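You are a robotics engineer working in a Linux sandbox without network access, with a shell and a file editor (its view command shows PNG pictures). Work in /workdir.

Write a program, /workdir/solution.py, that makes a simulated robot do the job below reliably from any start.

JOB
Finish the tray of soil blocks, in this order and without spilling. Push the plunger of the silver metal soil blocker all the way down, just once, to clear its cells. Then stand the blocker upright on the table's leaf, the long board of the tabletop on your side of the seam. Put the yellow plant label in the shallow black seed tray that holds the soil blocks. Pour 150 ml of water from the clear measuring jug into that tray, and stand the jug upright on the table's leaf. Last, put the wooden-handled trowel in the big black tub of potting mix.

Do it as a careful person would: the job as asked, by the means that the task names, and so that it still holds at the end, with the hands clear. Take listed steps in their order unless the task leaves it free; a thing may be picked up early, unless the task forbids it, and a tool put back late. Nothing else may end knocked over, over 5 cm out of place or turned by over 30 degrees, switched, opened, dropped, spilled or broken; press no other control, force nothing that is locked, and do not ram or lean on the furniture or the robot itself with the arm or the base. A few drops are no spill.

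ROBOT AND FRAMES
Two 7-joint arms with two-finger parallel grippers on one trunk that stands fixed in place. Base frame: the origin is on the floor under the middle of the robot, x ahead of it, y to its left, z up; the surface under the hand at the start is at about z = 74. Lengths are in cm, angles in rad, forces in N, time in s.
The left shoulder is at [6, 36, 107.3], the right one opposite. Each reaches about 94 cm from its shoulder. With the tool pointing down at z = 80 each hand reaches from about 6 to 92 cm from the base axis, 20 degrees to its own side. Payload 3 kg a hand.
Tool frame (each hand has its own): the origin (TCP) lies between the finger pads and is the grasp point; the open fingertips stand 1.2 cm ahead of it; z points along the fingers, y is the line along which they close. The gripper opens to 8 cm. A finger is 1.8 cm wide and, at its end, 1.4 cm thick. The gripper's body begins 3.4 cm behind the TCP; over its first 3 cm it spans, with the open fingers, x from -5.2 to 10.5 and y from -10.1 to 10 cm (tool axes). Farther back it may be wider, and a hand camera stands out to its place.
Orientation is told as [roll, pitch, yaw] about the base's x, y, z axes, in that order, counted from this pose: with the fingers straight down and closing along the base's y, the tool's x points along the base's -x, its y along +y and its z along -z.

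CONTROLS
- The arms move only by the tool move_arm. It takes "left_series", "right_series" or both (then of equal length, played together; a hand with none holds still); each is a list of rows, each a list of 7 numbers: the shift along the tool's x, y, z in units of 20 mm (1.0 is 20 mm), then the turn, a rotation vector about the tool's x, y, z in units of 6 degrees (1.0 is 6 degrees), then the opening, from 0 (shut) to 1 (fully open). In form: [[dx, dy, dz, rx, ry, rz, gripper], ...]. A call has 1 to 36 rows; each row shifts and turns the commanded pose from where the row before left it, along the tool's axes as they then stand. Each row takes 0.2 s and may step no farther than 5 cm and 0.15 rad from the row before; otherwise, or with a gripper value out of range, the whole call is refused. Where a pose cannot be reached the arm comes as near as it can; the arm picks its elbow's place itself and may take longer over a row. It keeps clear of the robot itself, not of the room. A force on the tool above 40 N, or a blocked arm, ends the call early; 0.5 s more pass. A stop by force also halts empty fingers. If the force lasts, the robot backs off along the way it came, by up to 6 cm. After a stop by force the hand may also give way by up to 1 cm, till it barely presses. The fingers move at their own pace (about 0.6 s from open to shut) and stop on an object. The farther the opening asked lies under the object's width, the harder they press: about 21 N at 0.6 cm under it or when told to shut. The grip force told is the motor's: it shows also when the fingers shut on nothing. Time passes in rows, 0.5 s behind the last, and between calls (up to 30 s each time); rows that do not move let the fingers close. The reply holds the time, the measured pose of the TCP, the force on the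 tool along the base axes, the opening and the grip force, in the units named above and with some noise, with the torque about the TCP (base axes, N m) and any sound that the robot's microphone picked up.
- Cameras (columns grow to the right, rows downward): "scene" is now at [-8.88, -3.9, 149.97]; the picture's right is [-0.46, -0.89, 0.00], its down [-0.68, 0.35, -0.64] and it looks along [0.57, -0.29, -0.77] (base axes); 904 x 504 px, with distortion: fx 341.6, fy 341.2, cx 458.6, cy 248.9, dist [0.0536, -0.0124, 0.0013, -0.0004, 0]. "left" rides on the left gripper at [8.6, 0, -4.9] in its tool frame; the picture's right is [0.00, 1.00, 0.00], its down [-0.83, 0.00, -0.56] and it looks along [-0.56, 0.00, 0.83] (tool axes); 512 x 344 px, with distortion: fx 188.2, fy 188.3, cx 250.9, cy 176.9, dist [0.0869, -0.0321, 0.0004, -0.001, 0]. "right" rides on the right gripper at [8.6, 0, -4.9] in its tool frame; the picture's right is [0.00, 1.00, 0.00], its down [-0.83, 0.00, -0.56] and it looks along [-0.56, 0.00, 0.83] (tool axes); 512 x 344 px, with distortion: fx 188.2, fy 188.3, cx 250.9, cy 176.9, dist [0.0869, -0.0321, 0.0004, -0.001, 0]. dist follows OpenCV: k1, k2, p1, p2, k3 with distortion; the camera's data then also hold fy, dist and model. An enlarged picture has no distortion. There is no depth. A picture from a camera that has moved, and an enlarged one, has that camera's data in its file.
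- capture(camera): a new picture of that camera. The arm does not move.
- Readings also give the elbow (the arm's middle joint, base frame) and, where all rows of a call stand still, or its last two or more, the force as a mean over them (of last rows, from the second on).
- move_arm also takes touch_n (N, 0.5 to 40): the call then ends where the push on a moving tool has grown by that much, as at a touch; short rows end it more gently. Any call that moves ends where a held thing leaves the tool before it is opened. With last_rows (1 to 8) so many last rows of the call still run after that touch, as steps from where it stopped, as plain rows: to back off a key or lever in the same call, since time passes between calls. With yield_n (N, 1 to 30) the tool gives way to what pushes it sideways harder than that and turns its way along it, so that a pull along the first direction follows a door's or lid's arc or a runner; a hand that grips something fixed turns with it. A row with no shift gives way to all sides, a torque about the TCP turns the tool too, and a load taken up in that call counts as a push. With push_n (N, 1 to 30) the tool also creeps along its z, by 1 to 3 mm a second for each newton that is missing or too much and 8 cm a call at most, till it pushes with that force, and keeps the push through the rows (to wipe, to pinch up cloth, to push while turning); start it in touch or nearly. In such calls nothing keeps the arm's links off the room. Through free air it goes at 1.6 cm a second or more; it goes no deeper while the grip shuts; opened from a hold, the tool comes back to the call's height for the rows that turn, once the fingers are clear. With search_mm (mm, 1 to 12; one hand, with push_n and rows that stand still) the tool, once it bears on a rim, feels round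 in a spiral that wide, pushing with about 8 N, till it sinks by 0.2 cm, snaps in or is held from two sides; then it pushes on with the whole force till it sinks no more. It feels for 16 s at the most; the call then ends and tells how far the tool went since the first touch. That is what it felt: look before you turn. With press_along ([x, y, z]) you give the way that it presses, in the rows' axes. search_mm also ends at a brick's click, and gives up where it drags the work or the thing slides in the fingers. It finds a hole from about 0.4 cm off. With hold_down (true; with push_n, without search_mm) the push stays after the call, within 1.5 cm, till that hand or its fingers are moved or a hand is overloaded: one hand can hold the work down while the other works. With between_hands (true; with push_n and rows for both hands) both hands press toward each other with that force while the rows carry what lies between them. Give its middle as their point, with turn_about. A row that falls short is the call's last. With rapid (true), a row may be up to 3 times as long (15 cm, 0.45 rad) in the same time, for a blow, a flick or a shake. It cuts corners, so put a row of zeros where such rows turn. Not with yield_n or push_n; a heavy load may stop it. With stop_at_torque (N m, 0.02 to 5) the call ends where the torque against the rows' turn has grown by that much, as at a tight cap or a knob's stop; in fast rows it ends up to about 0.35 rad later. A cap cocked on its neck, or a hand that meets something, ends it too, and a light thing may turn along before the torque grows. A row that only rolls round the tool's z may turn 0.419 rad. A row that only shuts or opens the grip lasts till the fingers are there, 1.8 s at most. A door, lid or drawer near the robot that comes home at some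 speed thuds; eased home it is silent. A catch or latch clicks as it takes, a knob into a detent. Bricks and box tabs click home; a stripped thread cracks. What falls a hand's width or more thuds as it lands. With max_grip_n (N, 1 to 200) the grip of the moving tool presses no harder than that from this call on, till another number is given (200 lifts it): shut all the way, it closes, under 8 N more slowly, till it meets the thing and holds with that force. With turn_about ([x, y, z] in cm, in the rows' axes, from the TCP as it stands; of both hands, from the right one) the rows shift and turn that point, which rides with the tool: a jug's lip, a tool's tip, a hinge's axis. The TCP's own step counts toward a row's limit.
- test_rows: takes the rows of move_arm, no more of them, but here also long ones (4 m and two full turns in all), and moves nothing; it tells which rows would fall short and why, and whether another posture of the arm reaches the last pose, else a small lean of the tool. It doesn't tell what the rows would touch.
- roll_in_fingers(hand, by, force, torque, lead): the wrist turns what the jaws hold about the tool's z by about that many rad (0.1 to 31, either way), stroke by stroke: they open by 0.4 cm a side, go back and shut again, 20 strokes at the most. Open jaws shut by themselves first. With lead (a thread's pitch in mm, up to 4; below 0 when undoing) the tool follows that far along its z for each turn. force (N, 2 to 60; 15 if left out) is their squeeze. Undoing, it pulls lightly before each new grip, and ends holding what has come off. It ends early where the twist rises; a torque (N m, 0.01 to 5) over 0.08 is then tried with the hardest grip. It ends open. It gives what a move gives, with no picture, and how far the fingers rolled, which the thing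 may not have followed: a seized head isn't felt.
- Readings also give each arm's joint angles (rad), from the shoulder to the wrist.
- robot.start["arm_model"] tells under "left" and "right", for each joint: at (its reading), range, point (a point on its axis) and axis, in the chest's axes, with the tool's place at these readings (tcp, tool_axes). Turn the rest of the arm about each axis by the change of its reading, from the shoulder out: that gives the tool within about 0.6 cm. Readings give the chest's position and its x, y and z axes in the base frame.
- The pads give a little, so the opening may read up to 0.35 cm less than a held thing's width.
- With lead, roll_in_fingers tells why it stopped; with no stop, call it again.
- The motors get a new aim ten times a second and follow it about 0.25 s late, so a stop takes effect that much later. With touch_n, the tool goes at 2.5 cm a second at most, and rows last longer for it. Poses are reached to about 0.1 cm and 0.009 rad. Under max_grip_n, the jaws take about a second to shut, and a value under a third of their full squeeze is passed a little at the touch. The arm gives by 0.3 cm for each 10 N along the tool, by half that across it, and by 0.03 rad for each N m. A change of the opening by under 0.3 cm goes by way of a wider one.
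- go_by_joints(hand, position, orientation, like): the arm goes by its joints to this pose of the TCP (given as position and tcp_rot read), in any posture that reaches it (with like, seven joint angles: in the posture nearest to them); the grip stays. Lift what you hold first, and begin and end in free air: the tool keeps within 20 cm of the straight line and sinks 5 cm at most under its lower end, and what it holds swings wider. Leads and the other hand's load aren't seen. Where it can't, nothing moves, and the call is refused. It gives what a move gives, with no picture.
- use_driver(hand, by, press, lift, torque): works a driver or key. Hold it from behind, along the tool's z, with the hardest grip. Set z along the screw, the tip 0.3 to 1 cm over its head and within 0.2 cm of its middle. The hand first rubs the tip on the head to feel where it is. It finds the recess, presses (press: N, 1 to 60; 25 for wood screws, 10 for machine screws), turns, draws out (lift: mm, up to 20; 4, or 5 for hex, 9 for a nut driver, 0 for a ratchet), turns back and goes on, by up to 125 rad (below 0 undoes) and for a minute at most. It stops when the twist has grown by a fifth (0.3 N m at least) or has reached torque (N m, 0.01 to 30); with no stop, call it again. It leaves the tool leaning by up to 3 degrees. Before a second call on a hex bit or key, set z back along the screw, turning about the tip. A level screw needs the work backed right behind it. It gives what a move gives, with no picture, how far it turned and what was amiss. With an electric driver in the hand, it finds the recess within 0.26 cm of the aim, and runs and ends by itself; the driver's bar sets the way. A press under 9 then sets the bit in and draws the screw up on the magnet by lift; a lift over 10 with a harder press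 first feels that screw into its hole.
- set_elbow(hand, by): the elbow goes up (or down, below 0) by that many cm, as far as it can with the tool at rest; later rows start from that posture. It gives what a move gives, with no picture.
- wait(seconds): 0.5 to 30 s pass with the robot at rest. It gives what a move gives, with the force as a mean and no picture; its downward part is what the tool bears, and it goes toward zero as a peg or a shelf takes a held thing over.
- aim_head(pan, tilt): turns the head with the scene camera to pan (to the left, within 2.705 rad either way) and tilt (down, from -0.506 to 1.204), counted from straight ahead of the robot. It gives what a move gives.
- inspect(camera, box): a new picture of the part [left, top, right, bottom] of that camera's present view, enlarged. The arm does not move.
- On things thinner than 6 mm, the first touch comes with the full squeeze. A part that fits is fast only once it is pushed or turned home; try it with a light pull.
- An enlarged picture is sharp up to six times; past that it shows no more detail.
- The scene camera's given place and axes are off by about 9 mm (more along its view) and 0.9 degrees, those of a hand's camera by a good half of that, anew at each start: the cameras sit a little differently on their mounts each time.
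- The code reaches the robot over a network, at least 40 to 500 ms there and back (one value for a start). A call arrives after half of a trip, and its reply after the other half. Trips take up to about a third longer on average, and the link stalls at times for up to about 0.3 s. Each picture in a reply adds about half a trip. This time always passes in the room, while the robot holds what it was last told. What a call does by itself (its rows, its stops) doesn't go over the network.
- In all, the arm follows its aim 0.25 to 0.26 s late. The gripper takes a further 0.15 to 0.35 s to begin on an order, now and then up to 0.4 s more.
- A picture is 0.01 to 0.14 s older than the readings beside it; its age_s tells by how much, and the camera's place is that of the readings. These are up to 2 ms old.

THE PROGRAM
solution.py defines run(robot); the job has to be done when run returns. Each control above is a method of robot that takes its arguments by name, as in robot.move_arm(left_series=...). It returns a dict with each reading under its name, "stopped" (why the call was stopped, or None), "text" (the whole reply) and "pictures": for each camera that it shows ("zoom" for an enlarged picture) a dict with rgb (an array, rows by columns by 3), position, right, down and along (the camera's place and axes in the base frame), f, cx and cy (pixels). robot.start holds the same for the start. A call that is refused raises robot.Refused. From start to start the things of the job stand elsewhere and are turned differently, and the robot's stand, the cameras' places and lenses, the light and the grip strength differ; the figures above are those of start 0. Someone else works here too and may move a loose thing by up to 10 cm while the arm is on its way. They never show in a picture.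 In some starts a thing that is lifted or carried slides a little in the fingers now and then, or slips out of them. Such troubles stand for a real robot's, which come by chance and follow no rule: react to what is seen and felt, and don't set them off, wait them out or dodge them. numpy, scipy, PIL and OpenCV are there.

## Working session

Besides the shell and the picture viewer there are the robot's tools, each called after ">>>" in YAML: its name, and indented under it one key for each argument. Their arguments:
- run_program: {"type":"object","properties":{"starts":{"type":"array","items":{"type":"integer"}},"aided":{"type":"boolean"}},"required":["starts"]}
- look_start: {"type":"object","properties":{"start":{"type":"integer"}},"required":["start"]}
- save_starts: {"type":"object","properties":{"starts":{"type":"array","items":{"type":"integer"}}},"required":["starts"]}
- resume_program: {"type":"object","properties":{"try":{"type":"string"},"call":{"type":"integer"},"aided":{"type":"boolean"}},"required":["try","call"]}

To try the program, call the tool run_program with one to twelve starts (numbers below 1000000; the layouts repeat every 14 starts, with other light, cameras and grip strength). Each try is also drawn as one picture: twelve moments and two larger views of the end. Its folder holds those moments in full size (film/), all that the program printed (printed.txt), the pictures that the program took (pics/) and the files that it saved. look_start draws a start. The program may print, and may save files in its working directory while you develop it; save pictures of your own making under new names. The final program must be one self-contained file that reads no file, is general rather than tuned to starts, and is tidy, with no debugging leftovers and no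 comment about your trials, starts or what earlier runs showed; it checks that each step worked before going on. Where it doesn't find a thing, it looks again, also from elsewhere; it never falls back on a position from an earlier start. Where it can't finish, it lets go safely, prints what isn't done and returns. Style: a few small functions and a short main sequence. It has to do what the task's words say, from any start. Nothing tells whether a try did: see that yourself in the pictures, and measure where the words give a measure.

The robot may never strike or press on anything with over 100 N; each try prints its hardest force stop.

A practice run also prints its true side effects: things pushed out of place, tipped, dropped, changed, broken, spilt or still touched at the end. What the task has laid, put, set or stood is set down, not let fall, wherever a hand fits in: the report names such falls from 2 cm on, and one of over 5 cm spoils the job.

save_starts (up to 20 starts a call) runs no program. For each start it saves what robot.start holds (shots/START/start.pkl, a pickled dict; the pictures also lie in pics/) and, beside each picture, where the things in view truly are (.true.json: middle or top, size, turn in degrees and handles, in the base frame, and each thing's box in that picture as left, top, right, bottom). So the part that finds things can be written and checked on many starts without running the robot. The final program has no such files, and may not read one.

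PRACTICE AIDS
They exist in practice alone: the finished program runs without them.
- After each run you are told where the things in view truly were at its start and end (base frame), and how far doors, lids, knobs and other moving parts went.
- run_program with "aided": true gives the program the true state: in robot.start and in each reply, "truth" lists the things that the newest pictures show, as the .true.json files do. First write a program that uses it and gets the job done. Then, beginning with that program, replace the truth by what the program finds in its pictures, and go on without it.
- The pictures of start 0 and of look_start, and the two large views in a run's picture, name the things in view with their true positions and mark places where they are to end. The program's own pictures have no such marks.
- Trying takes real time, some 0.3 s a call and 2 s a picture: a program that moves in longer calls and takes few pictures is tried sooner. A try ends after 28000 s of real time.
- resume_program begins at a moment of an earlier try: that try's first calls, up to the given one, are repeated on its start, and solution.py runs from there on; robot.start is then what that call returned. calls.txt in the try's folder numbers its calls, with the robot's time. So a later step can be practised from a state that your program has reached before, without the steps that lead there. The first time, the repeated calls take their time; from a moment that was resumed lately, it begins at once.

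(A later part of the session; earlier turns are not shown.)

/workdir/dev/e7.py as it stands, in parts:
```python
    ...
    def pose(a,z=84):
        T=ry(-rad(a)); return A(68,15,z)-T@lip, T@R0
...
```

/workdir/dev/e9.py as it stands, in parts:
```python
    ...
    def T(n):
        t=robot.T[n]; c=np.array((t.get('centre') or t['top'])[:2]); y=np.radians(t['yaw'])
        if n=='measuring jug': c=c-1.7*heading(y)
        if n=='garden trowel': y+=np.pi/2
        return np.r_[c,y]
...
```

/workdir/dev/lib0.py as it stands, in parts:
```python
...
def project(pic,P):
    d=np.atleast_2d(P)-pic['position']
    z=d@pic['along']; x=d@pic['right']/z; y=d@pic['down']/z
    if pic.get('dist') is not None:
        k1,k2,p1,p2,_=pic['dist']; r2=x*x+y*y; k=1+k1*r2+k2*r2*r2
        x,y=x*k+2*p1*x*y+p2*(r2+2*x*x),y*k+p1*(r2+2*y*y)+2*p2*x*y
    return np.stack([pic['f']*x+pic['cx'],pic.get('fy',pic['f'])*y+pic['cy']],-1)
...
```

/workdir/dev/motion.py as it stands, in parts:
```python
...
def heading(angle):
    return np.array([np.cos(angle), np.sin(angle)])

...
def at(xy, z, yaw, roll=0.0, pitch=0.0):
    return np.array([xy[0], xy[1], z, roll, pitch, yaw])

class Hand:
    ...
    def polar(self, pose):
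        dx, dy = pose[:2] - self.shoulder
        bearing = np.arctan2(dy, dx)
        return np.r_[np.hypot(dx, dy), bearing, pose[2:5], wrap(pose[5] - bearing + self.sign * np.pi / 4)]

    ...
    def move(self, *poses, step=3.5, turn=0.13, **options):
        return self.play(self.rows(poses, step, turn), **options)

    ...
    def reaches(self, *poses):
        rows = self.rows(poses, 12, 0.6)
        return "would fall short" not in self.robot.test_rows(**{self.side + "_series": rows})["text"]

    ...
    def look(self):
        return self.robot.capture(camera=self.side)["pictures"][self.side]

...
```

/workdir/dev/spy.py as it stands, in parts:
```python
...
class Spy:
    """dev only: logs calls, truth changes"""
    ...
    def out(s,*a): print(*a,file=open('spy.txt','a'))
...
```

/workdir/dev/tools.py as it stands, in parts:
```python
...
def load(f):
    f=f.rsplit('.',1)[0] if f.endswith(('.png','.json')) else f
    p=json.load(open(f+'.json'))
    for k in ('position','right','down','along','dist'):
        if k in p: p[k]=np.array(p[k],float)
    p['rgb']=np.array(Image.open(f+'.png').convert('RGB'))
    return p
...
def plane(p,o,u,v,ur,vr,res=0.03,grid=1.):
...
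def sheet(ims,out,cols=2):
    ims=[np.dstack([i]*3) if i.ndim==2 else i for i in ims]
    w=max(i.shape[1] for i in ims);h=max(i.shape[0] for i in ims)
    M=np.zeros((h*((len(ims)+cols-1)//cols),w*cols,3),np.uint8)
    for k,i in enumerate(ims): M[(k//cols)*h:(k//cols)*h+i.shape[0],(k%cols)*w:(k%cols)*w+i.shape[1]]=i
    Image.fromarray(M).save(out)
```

View /workdir/v/a.png

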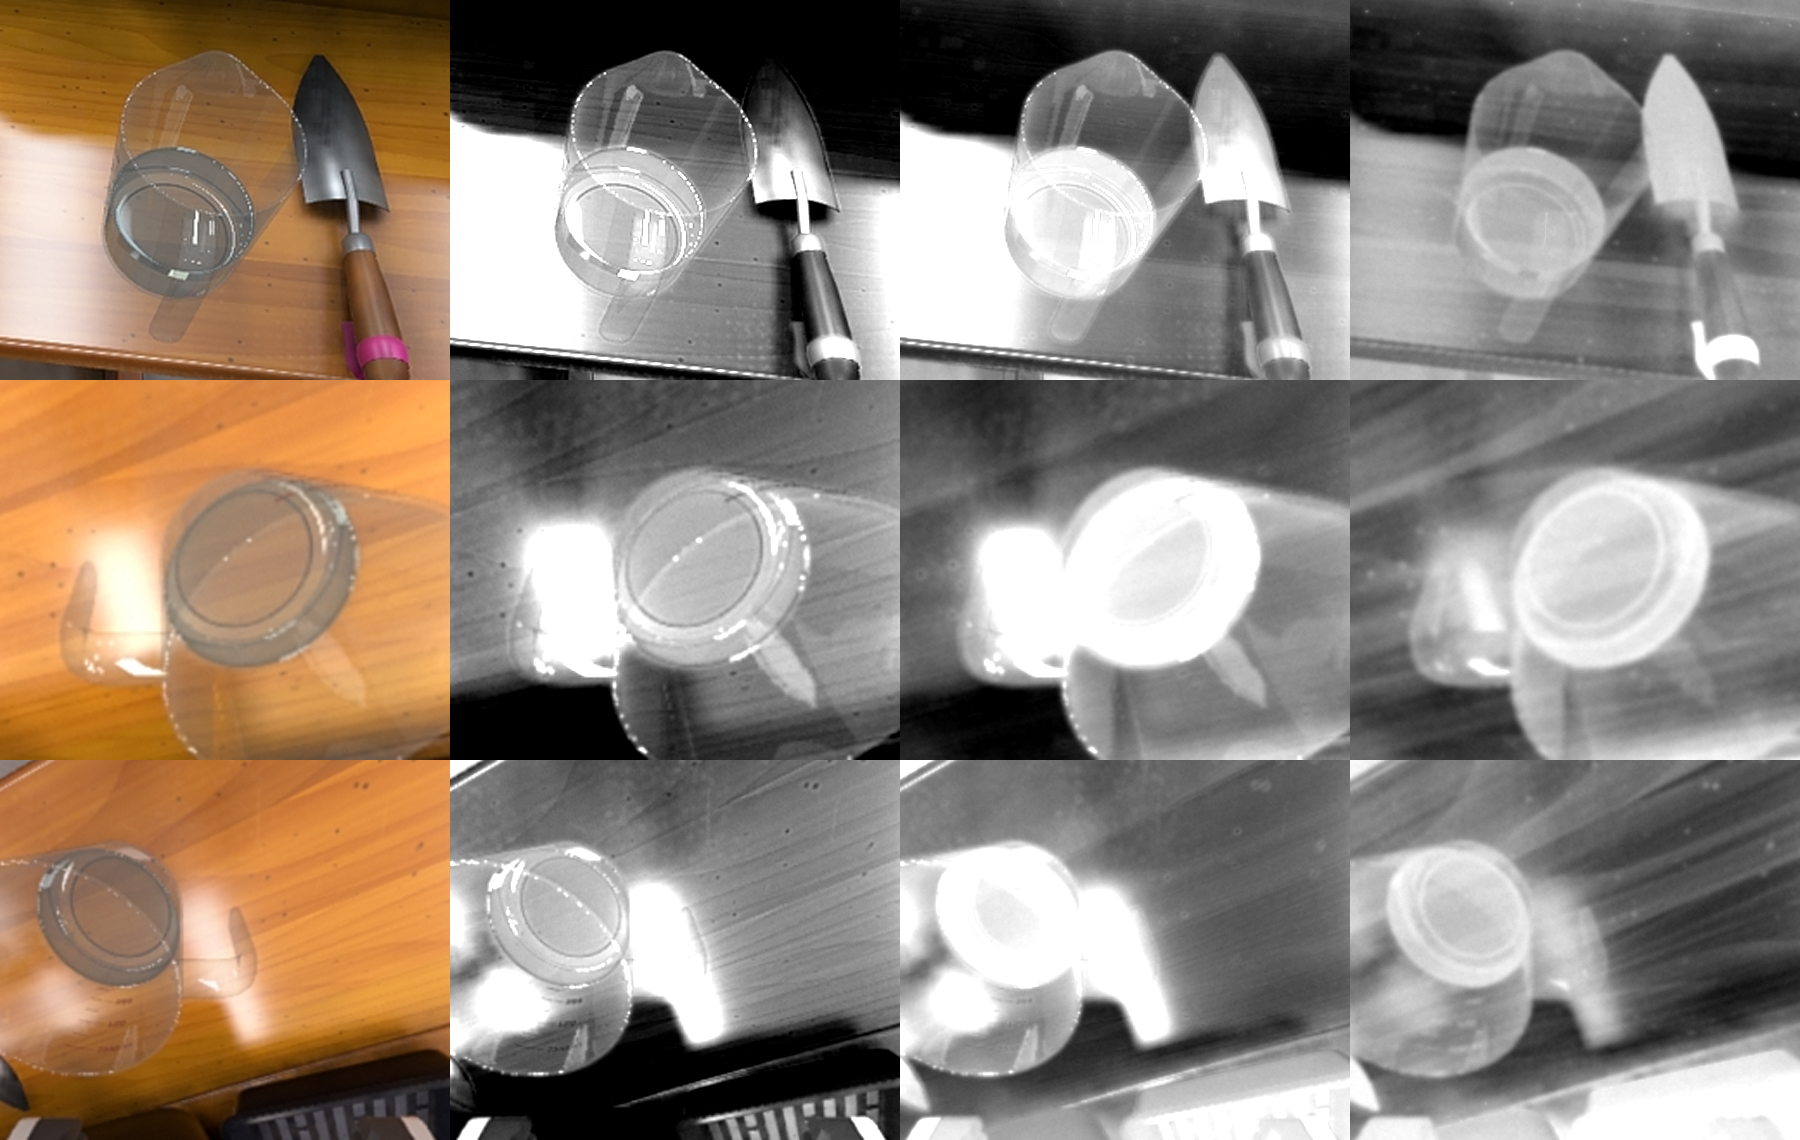

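```bash
cd /workdir; cat > dev/fi.py <<'E'
from tools import *
ims=[]
cam=dict(position=np.array([8.6,0,-4.9]),right=np.array([0,1.,0]))
for f in ('runs/010_start0/pics/025_left','runs/010_start1/pics/026_left','runs/010_start6/pics/026_left','runs/010_start11/pics/026_left'):
    try: p=load(f)
    except: p=load(f.replace('026','025'))
    q=dict(p,**cam,down=np.array([-.829,0,-.559]),along=np.array([-.559,0,.829]))
    im=cv2.resize(p['rgb'][200:344,20:490],None,fx=4,fy=4,interpolation=cv2.INTER_CUBIC)
    for s in (1,-1):
        for P in ([[.9,4,1.2],[-.9,4,1.2],[-.9,4,-.6],[.9,4,-.6],[.9,4,1.2],[.9,5.4,1.2],[.9,5.4,-.6]],):
            uv=(project(q,np.array(P)*[1,s,1])-[20,200]+.5)*4
            cv2.polylines(im,[uv.astype(np.int32)],False,(0,255,0))
    ims.append(im[:450])
sheet(ims[:3],'v/a.png',1)
E
python3 dev/fi.py
```

```text
(no output)
```

View /workdir/v/a.png

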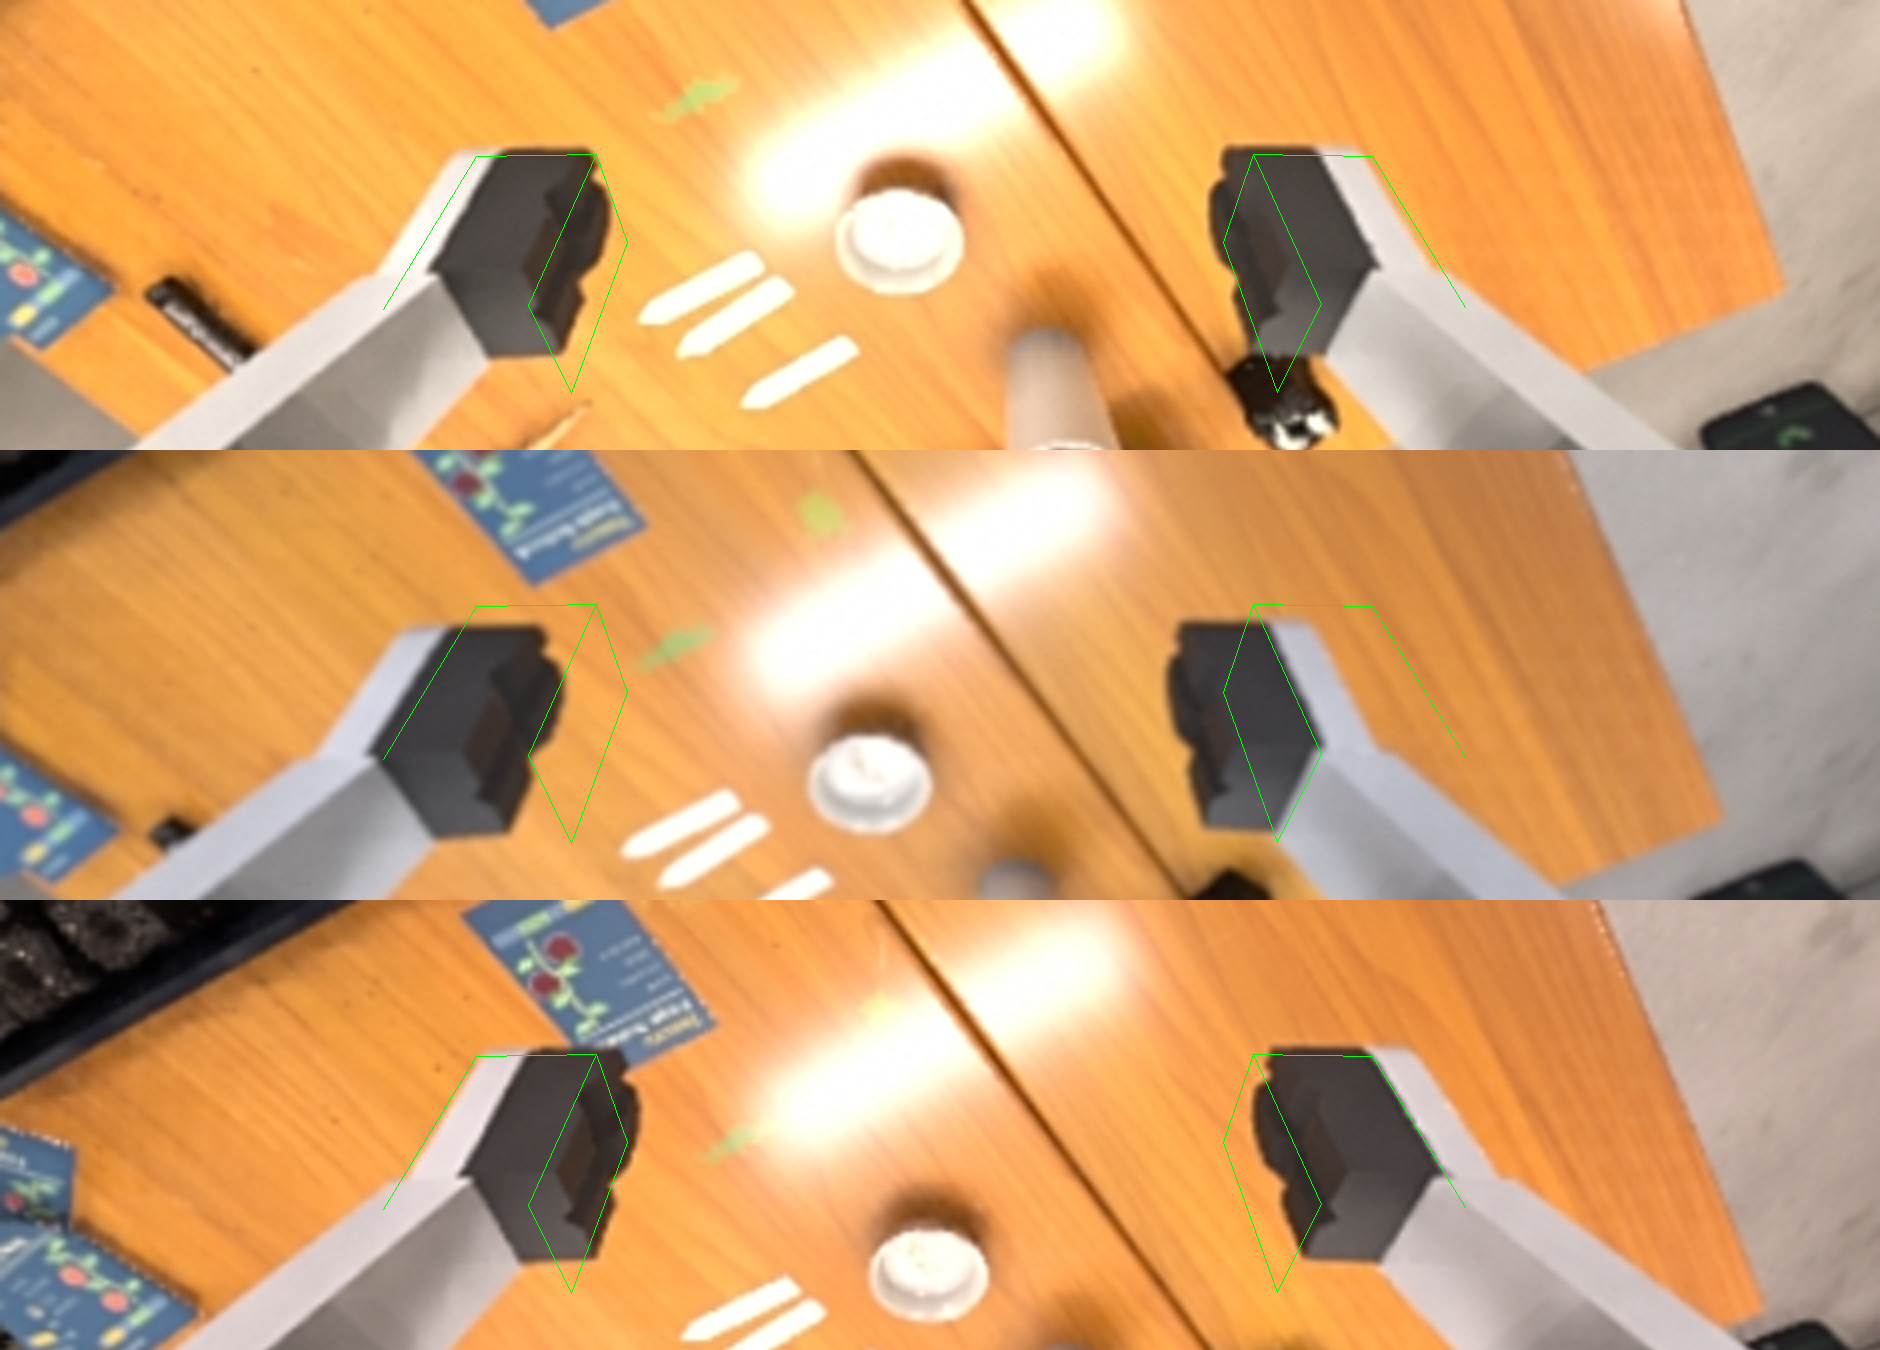

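```bash
cd /workdir; ls runs/002_start2/pics runs/003_start2/pics | grep png | tr '\n' ' '; cat > dev/r1.py <<'E'
from tools import *
a=load('runs/010_start6/pics/070_scene'); b=load('runs/010_start6/pics/008_zoom'); c=load('runs/010_start0/pics/031_left'); d=load('runs/010_start0/pics/093_right')
ims=[plane(a,[0,0,80.4],[1,0,0],[0,1,0],(50,125),(-10,32),.085,5),plane(a,[0,0,89.3],[1,0,0],[0,1,0],(45,125),(-53,5),.11,5),
plane(b,[0,0,75.3],[1,0,0],[0,1,0],(20,56),(-32,-17),.04,1),plane(c,[0,0,91.9],[1,0,0],[0,1,0],(56,83),(-4,8),.03,1),
plane(c,[0,0,84.2],[1,0,0],[0,1,0],(56,83),(-4,8),.03,1),plane(d,[0,0,74.5],[1,0,0],[0,1,0],(50,100),(-13,18),.06,5)]
sheet(ims,'v/a.png',2)
E
python3 dev/r1.py
```

```text
000_left.png 000_right.png 000_scene.png 001_zoom.png 002_zoom.png 003_zoom.png 004_zoom.png 005_zoom.png 006_zoom.png 007_zoom.png 000_left.png 000_right.png 000_scene.png 002_left.png 003_zoom.png 004_left.png 006_zoom.png 010_left.png 011_zoom.png 012_left.png 013_zoom.png 017_right.png 018_zoom.png 022_right.png 023_zoom.png 024_right.png 025_zoom.png 026_scene.png 027_zoom.png 
```

View /workdir/v/a.png

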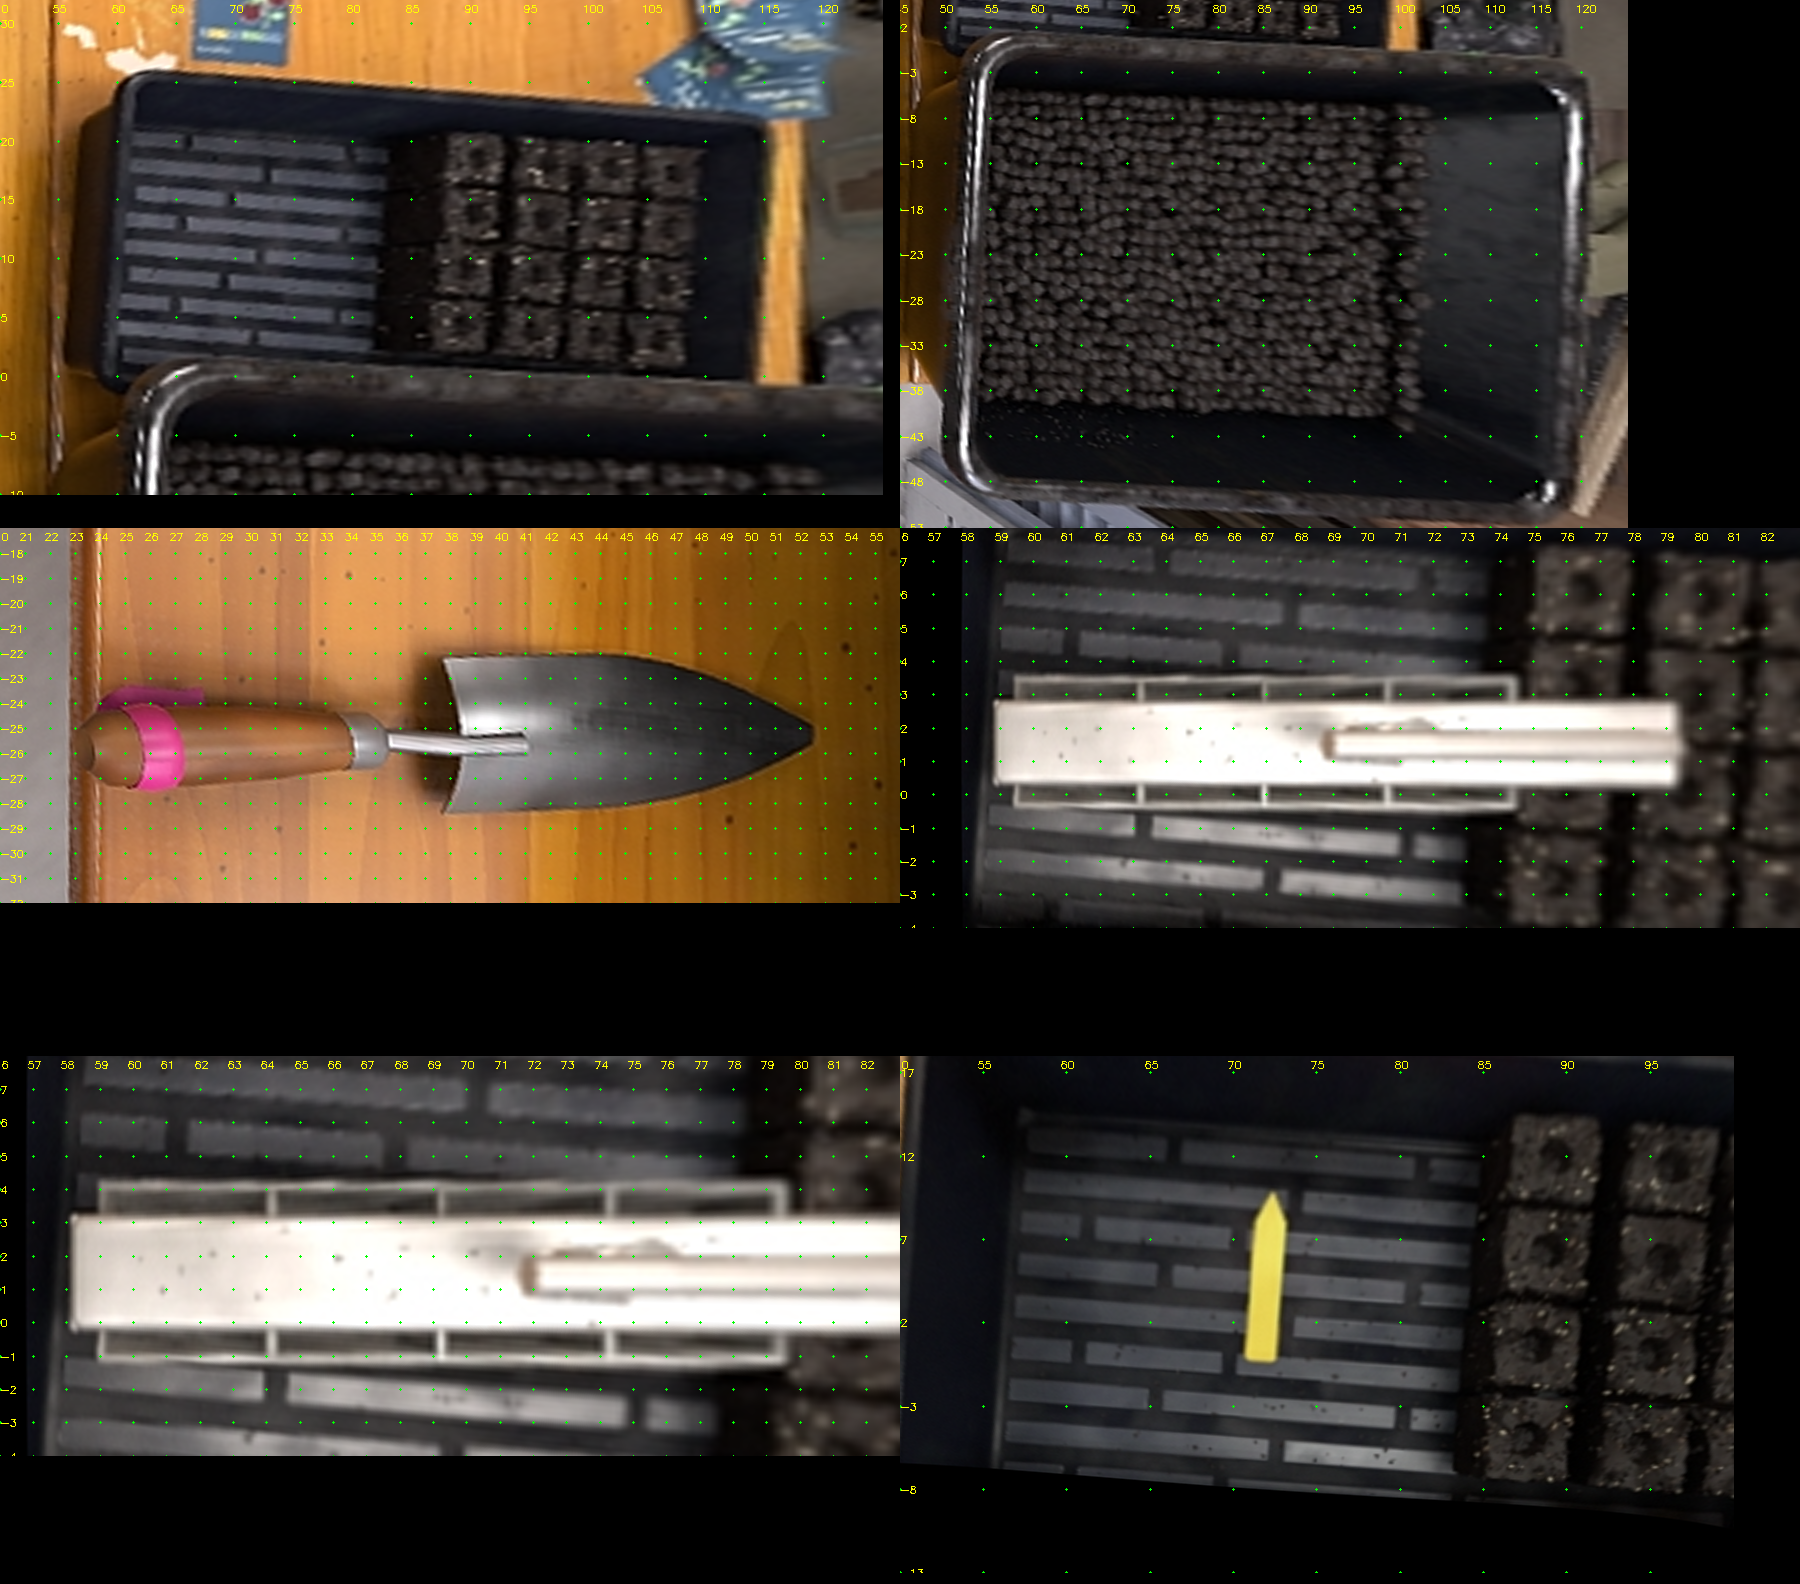

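```bash
cd /workdir; cat > dev/vision.py <<'E'
from collections import namedtuple
from itertools import product

import cv2
import numpy as np

TABLE = 74.0

def wire(*lines, spacing):
    """Short strokes along the given polylines and along their mirror images in y."""
    strokes = []
    for line in lines:
        line = np.array(line, float)
        run = np.r_[0, np.cumsum(np.linalg.norm(np.diff(line, axis=0), axis=1))]
        count = max(1, round(run[-1] / spacing))
        ends = (np.arange(count)[:, None] + [0.4, 0.6]) * run[-1] / count
        strokes.extend(np.stack([np.interp(ends, run, column) for column in line.T], -1))
    return np.concatenate([strokes, np.multiply(strokes, [1, -1, 1])])

def half_box(length, width, z):
    x, y = length / 2, width / 2
    return [(-x, 0, z), (-x, y, z), (x, y, z), (x, 0, z)]

def half_ring(radius, z, end=np.pi):
    return [(radius * np.cos(a), radius * np.sin(a), z) for a in np.linspace(0, end, 40)]

Thing = namedtuple("Thing", "name colours step strokes")
GREY, YELLOW, ORANGE = (0.4, 0.4, 0.2), (-0.3, 0.6, -0.3), (0.3, 1.2, -1.5)
LEAF = Thing("leaf", [GREY], 3, wire(half_box(26, 124, 0), spacing=5))
TRAY = Thing("tray", [GREY], 3, wire(half_box(54.3, 27.4, 6.4), spacing=3))
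TUB = Thing("tub", [GREY], 3, wire(half_box(66.7, 50.7, 15.3), spacing=4))
BLOCKER = Thing("blocker", [GREY], 1.5, wire(half_box(20.6, 2.5, 17.9), half_box(20.5, 5.3, 10.2), half_box(7, .6, 25.9), spacing=1.5))
LABEL = Thing("label", [YELLOW], 1.5, wire([(-5, 0, .2), (-5, .9, .2), (3.4, .9, .2), (5, 0, .2)], spacing=.8))
JUG = Thing("jug", [GREY, ORANGE], 1.5, wire(half_ring(5.05, .1), half_ring(5.2, 4.6), half_ring(6, 14.5, 2.6) + [(-7, 0, 14.5)],
            [(5.9, 1, 13.2), (8.3, 1, 13.2), (9.6, 1, 12), (9.9, 1, 10), (9.6, 1, 3), (9.6, 0, 3)], spacing=1.2))
TROWEL = Thing("trowel", [GREY, ORANGE], 2, wire([(-15.2, 0, 1.6), (-14, 1.5, 1.6), (-12, 1.7, 1.6), (-3.3, 1, 1.2), (-3.2, .4, 1.1), (.3, .4, 1.1),
            (.3, 3.1, .1), (7, 3.1, .1), (10, 2.5, .1), (13, 1.3, .1), (15.2, 0, .1)], spacing=1.2))
FINGERS = Thing("fingers", [GREY], .3, wire([(.9, 4, 1.2), (.9, 5.05, 1.2), (.9, 5.05, -.3), (-.9, 5.05, -.3), (-.9, 4, -.3)], spacing=.2))

def project(picture, points):
    """Pixel of each point as column + 1j * row."""
    frame = np.float32([picture["right"], picture["down"], picture["along"]])
    x, y, depth = np.moveaxis(np.float32(points - picture["position"]) @ frame.T, -1, 0)
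    depth = np.maximum(depth, 0.1)
    x, y = x / depth, y / depth
    k1, k2 = np.float32(picture.get("dist", (0, 0))[:2])
    r2 = np.minimum(x * x + y * y, 3)
    bulge = 1 + k1 * r2 + k2 * r2 * r2
    return picture["f"] * bulge * (x + 1j * y) + complex(picture["cx"], picture["cy"])

EPS=2.0; SIG=1.0
def edges(picture, colours):
    """Edge strength and doubled edge direction of each pixel, as two channels."""
    field, energy = 0, EPS**2
    for colour in colours:
        image = picture["rgb"] @ np.float32(colour)
        dy, dx = np.gradient(cv2.GaussianBlur(image, (0, 0), SIG))
        field, energy = field + np.dstack([dy * dy - dx * dx, -2 * dx * dy]), energy + dx * dx + dy * dy
    return field / energy[..., None]

def place(strokes, spots):
    flat = (strokes[..., 0] + 1j * strokes[..., 1]) * np.exp(1j * spots[:, 3, None, None])
    return np.stack([flat.real, flat.imag, np.broadcast_to(strokes[..., 2], flat.shape)], -1) + spots[:, None, None, :3]

def agreement(picture, field, strokes, spots):
    pixels = project(picture, place(strokes, spots))
    middle, way = pixels.mean(-1), np.angle(pixels[..., 1] - pixels[..., 0])
    seen = cv2.remap(field, np.float32(middle.real), np.float32(middle.imag), cv2.INTER_LINEAR)
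    return (seen[..., 0] * np.cos(2 * way) + seen[..., 1] * np.sin(2 * way)).mean(1)

def fit(thing, picture, centre, span):
    """Best (x, y, z, yaw) of the thing within span of centre, and how well it agrees with the picture."""
    field = edges(picture, thing.colours)
    scale = picture["f"] / np.linalg.norm(centre[:3] - picture["position"])
    steps = thing.step * np.array([1, 1, 1, 1.5 / np.abs(thing.strokes[..., :2]).max()])
    counts = np.ceil(span / steps)
    spots = centre + steps * np.array(list(product(*(np.arange(-n, n + 1) for n in counts))))
    around = np.array(list(product(*([-1, 0, 1] if n else [0] for n in counts))))
    for keep in (400, 150, 60, 20, 10, 1):
        blurred = cv2.GaussianBlur(field, (0, 0), max(1, 0.4 * steps[0] * scale))
        scores = np.concatenate([agreement(picture, blurred, thing.strokes, spots[i:i + 1000]) for i in range(0, len(spots), 1000)])
        best, steps = spots[np.argsort(-scores)[:keep]], steps / 2
        spots = np.unique((best[:, None] + around * steps).reshape(-1, 4).round(5), axis=0)
    return best[0], scores.max()
E
cat > dev/data.py <<'E'
import pickle,glob,json,os,numpy as np,cv2
from tools import load,sheet
NAMES={'leaf':'table leaf','tray':'seed tray','tub':'mixing tub','blocker':'soil blocker','label':'plant label','jug':'measuring jug','trowel':'garden trowel'}
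def true(T,n):
    t=T.get(NAMES[n])
    if not t: return None
    c=np.array((t.get('centre') or t['top'])[:2]); y=np.radians(t['yaw'])
    if n=='jug': c=c-1.7*np.array([np.cos(y),np.sin(y)])
    if n=='trowel': y+=np.pi/2
    return np.r_[c,74,y]
def run(d):
    L=pickle.load(open(d+'/log.pkl','rb'))[1:]
    F=[f for f in sorted(glob.glob(d+'/pics/*.png')) if '/000_' not in f]
    for f,l in zip(F,L):
        p=load(f); p.update(list(l[3].values())[0]); p['file']=f; p['cam']=l[2]['camera']; p['T']=l[4]; p['kind']=l[1]; p['n']=l[0]
        yield p
def err(n,s,t):
    per=2*np.pi if n in('jug','trowel') else np.pi
    return np.r_[s[:2]-t[:2],np.degrees((s[3]-t[3]+per/2)%per-per/2)]
def draw(V,p,th,s,k=1,col=(0,255,0),im=None):
    im=cv2.resize(p['rgb'],None,fx=k,fy=k,interpolation=cv2.INTER_CUBIC) if im is None else im
    for a,b in V.project(p,V.place(th.strokes,s[None]))[0]:
        a,b=[(z+.5+.5j)*k-.5-.5j for z in(a-.5*(b-a),b+.5*(b-a))]
        if abs(a)<1e4: cv2.line(im,(int(a.real*16),int(a.imag*16)),(int(b.real*16),int(b.imag*16)),col,1,cv2.LINE_AA,4)
    return im
E
cat > dev/t1.py <<'E'
from data import *
import vision as V,time
np.set_printoptions(precision=2,suppress=True)
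ims=[]
for d in ('0','1','6','11'):
    p=next(run('runs/010_start'+d)); im=p['rgb'].copy()
    for th in (V.LEAF,V.TRAY,V.TUB,V.BLOCKER,V.LABEL,V.JUG,V.TROWEL):
        t=time.time(); s,q=V.fit(th,p,np.array([60,10,74,0.]),np.array([42,70,0,np.pi if th.name in('jug','trowel','label') else np.pi/2]))
        print(d,th.name,err(th.name,s,true(p['T'],th.name)),round(q,2),'%.1fs'%(time.time()-t)); draw(V,p,th,s,im=im)
    ims.append(im)
sheet(ims,'v/a.png')
E
python3 dev/t1.py
```

```text
0 leaf [6.25 8.   0.26] 0.47 0.7s
0 tray [-3.3   0.    1.33] 0.7 0.3s
0 tub [ -8.65  12.34 -86.68] 0.48 0.4s
0 blocker [-1.57  0.61  1.17] 0.58 1.2s
0 label [-0.13 -0.21  0.8 ] 0.75 0.4s
0 jug [-0.13  0.17  0.89] 0.54 3.0s
0 trowel [0.71 0.64 2.52] 0.65 1.0s
1 leaf [ 54.88 -18.56  85.64] 0.45 0.8s
1 tray [-1.55 -2.38 -0.15] 0.67 0.4s
1 tub [-15.15  10.44  89.71] 0.49 0.4s
1 blocker [-1.92 -1.25 -1.17] 0.62 1.2s
1 label [-0.73 -1.25 -1.47] 0.73 0.4s
1 jug [-1.2  -0.69 -0.38] 0.53 3.2s
1 trowel [19.15 30.57 87.62] 0.64 1.0s
6 leaf [ 6.41 10.56 -0.26] 0.49 0.7s
6 tray [ 0.42 -0.44 -0.15] 0.67 0.4s
6 tub [ 1.91 -0.94 -1.38] 0.55 0.5s
6 blocker [ 0.33 -0.39  0.  ] 0.65 1.2s
6 label [ 0.1  -0.06  0.46] 0.78 0.5s
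6 jug [ 0.07 -0.18 -1.61] 0.55 3.0s
6 trowel [19.96 30.2  82.21] 0.63 1.0s
11 leaf [ 7.    5.34 -0.52] 0.5 0.8s
11 tray [ 0.36  0.44 -0.45] 0.55 0.4s
11 tub [ 0.16  0.78 -0.66] 0.56 0.5s
11 blocker [ 29.04 -66.74 -22.69] 0.54 1.2s
11 label [0.08 0.48 0.84] 0.8 0.4s
11 jug [ 0.14  0.78 -0.85] 0.62 3.0s
11 trowel [0.84 0.45 0.36] 0.7 1.0s
```

View /workdir/v/a.png

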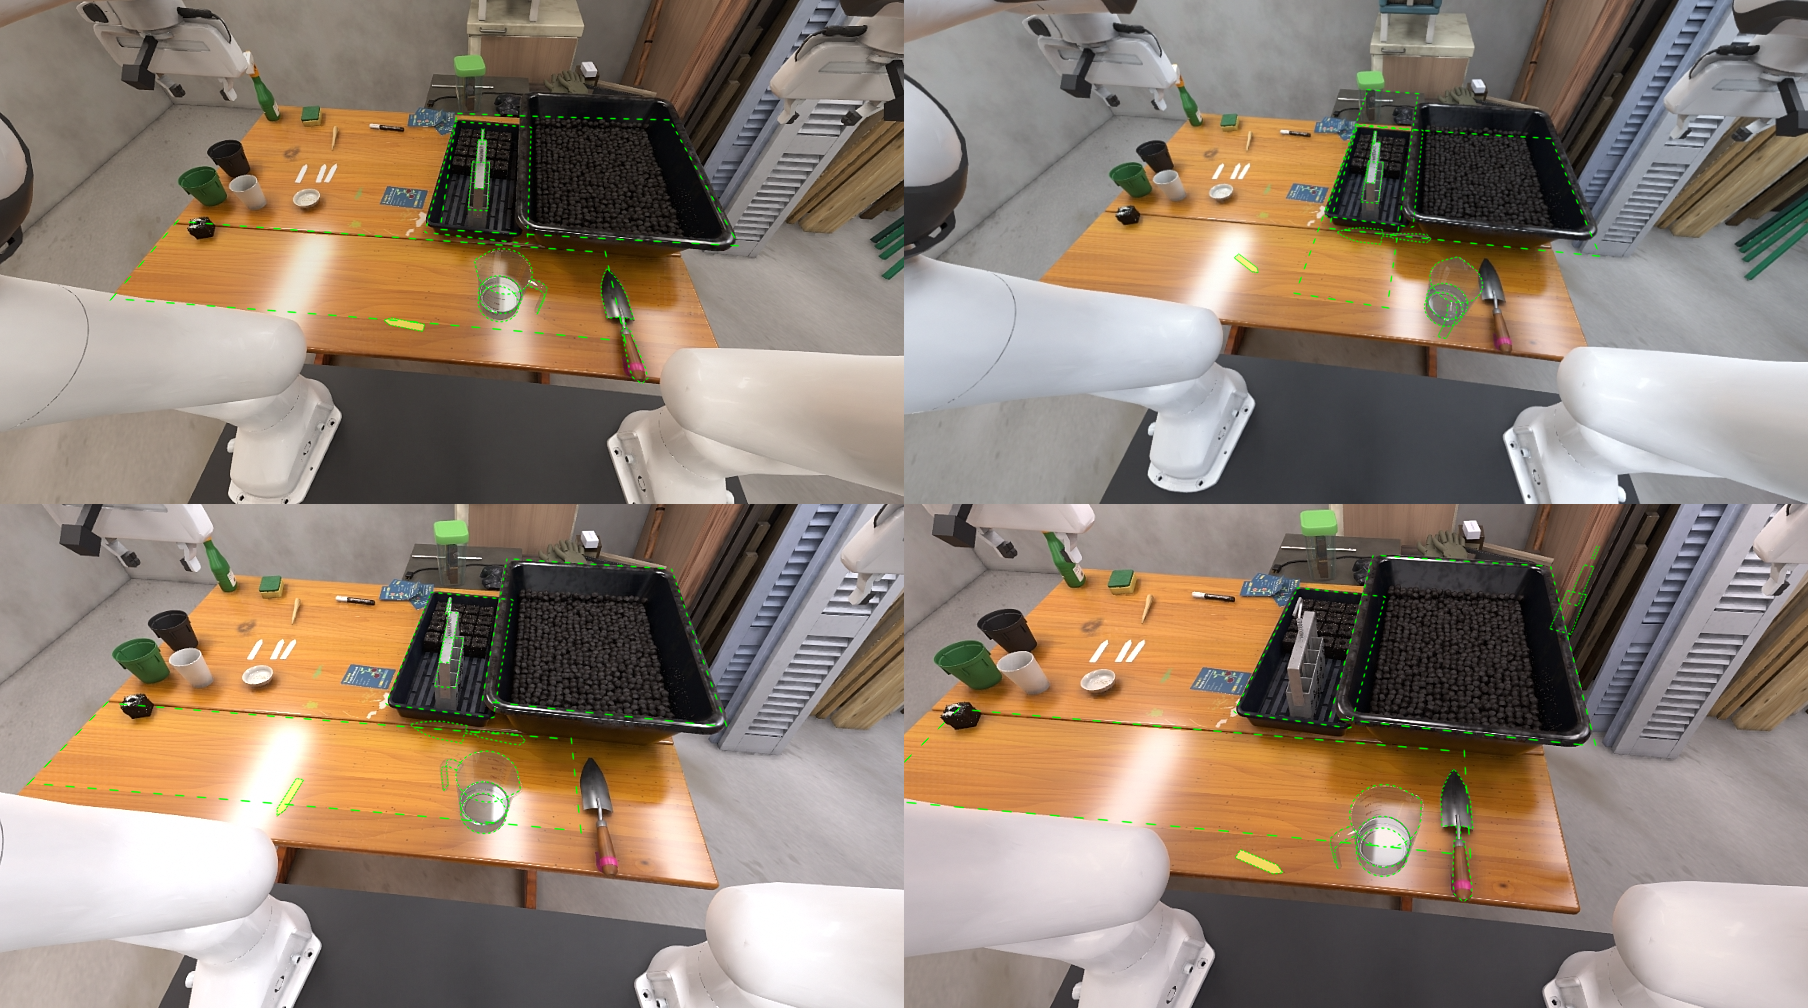

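```bash
cd /workdir; cat > dev/e10.py <<'E'

def run(robot):
    robot=Spy(robot)
    L,R=Hand(robot,'left'),Hand(robot,'right')
    def T(n):
        t=robot.T[n]; c=np.array((t.get('centre') or t['top'])[:2]); y=np.radians(t['yaw'])
        if n=='measuring jug': c=c-1.7*heading(y)
        if n=='garden trowel': y+=np.pi/2
        return np.r_[c,y]
    def park(H):
        H.move(np.r_[H.pose[:2],max(H.pose[2],108),H.pose[3:]],at([48,52*H.sign],118,0,0,.4))
    park(L); park(R)
    robot.aim_head(pan=.2,tilt=.85); robot.capture(camera='scene'); L.look(); R.look()
    last=None
    for name,off,z,dy,op,leans in (('soil blocker',0,99.6,0,.6,[0]),('plant label',0,75.4,0,.6,[0,.25,-.25,.5,-.5]),('measuring jug',8,85.4,np.pi/2,1,[0]),('garden trowel',-1.3,75.4,0,.6,[0,.25,-.25,.5,-.5])):
        p=T(name); xy=p[:2]+off*heading(p[2]); jug=T('measuring jug')
        opts=[(h,at(xy,z+.6*abs(l),p[2]+dy+f,0,l)) for h in (L,R) for f in (0,np.pi) for l in leans]
        def cost(o):
            r,_,_,_,l,tw=o[0].polar(o[1])
            c=abs(l)*6+abs(tw)*.5+abs(r-52)/15
            if name=='plant label': c+=5*(np.linalg.norm(xy-10*heading(o[1][5])-jug[:2])<17)+5*(xy[0]-12*np.cos(o[1][5])>T('table leaf')[0]+15)
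            return c
        opts=sorted([o for o in opts if abs(o[0].polar(o[1])[5])<2.6],key=cost)
        up=lambda g,z:np.r_[g[:2],z,g[3:]]
        for H,g in opts:
            if H.reaches(up(g,110),g): break
        else:
            robot.out('NO WAY',name); continue
        robot.out('CHOSE',name,H.side,g.round(2),H.polar(g).round(2))
        H.opening=op
        H.move(up(g,110),up(g,g[2]+10)); H.look()
        if name!='garden trowel' or np.linalg.norm(xy-jug[:2])>23:
            H.move(up(g,g[2]+5)); H.move(g,step=.3,touch_n=3); H.look()
        park(H)
    print('\n'*1200)
E
sed -i 's/H.move(up(g,110),up(g,g\[2\]+10)); H.look()/H.move(up(g,110),up(g,g[2]+(15 if name=="garden trowel" and np.linalg.norm(xy-jug[:2])<=23 else 10))); H.look()/' dev/e10.py
cat dev/motion.py dev/spy.py dev/e10.py > solution.py
```

```text
(no output)
```

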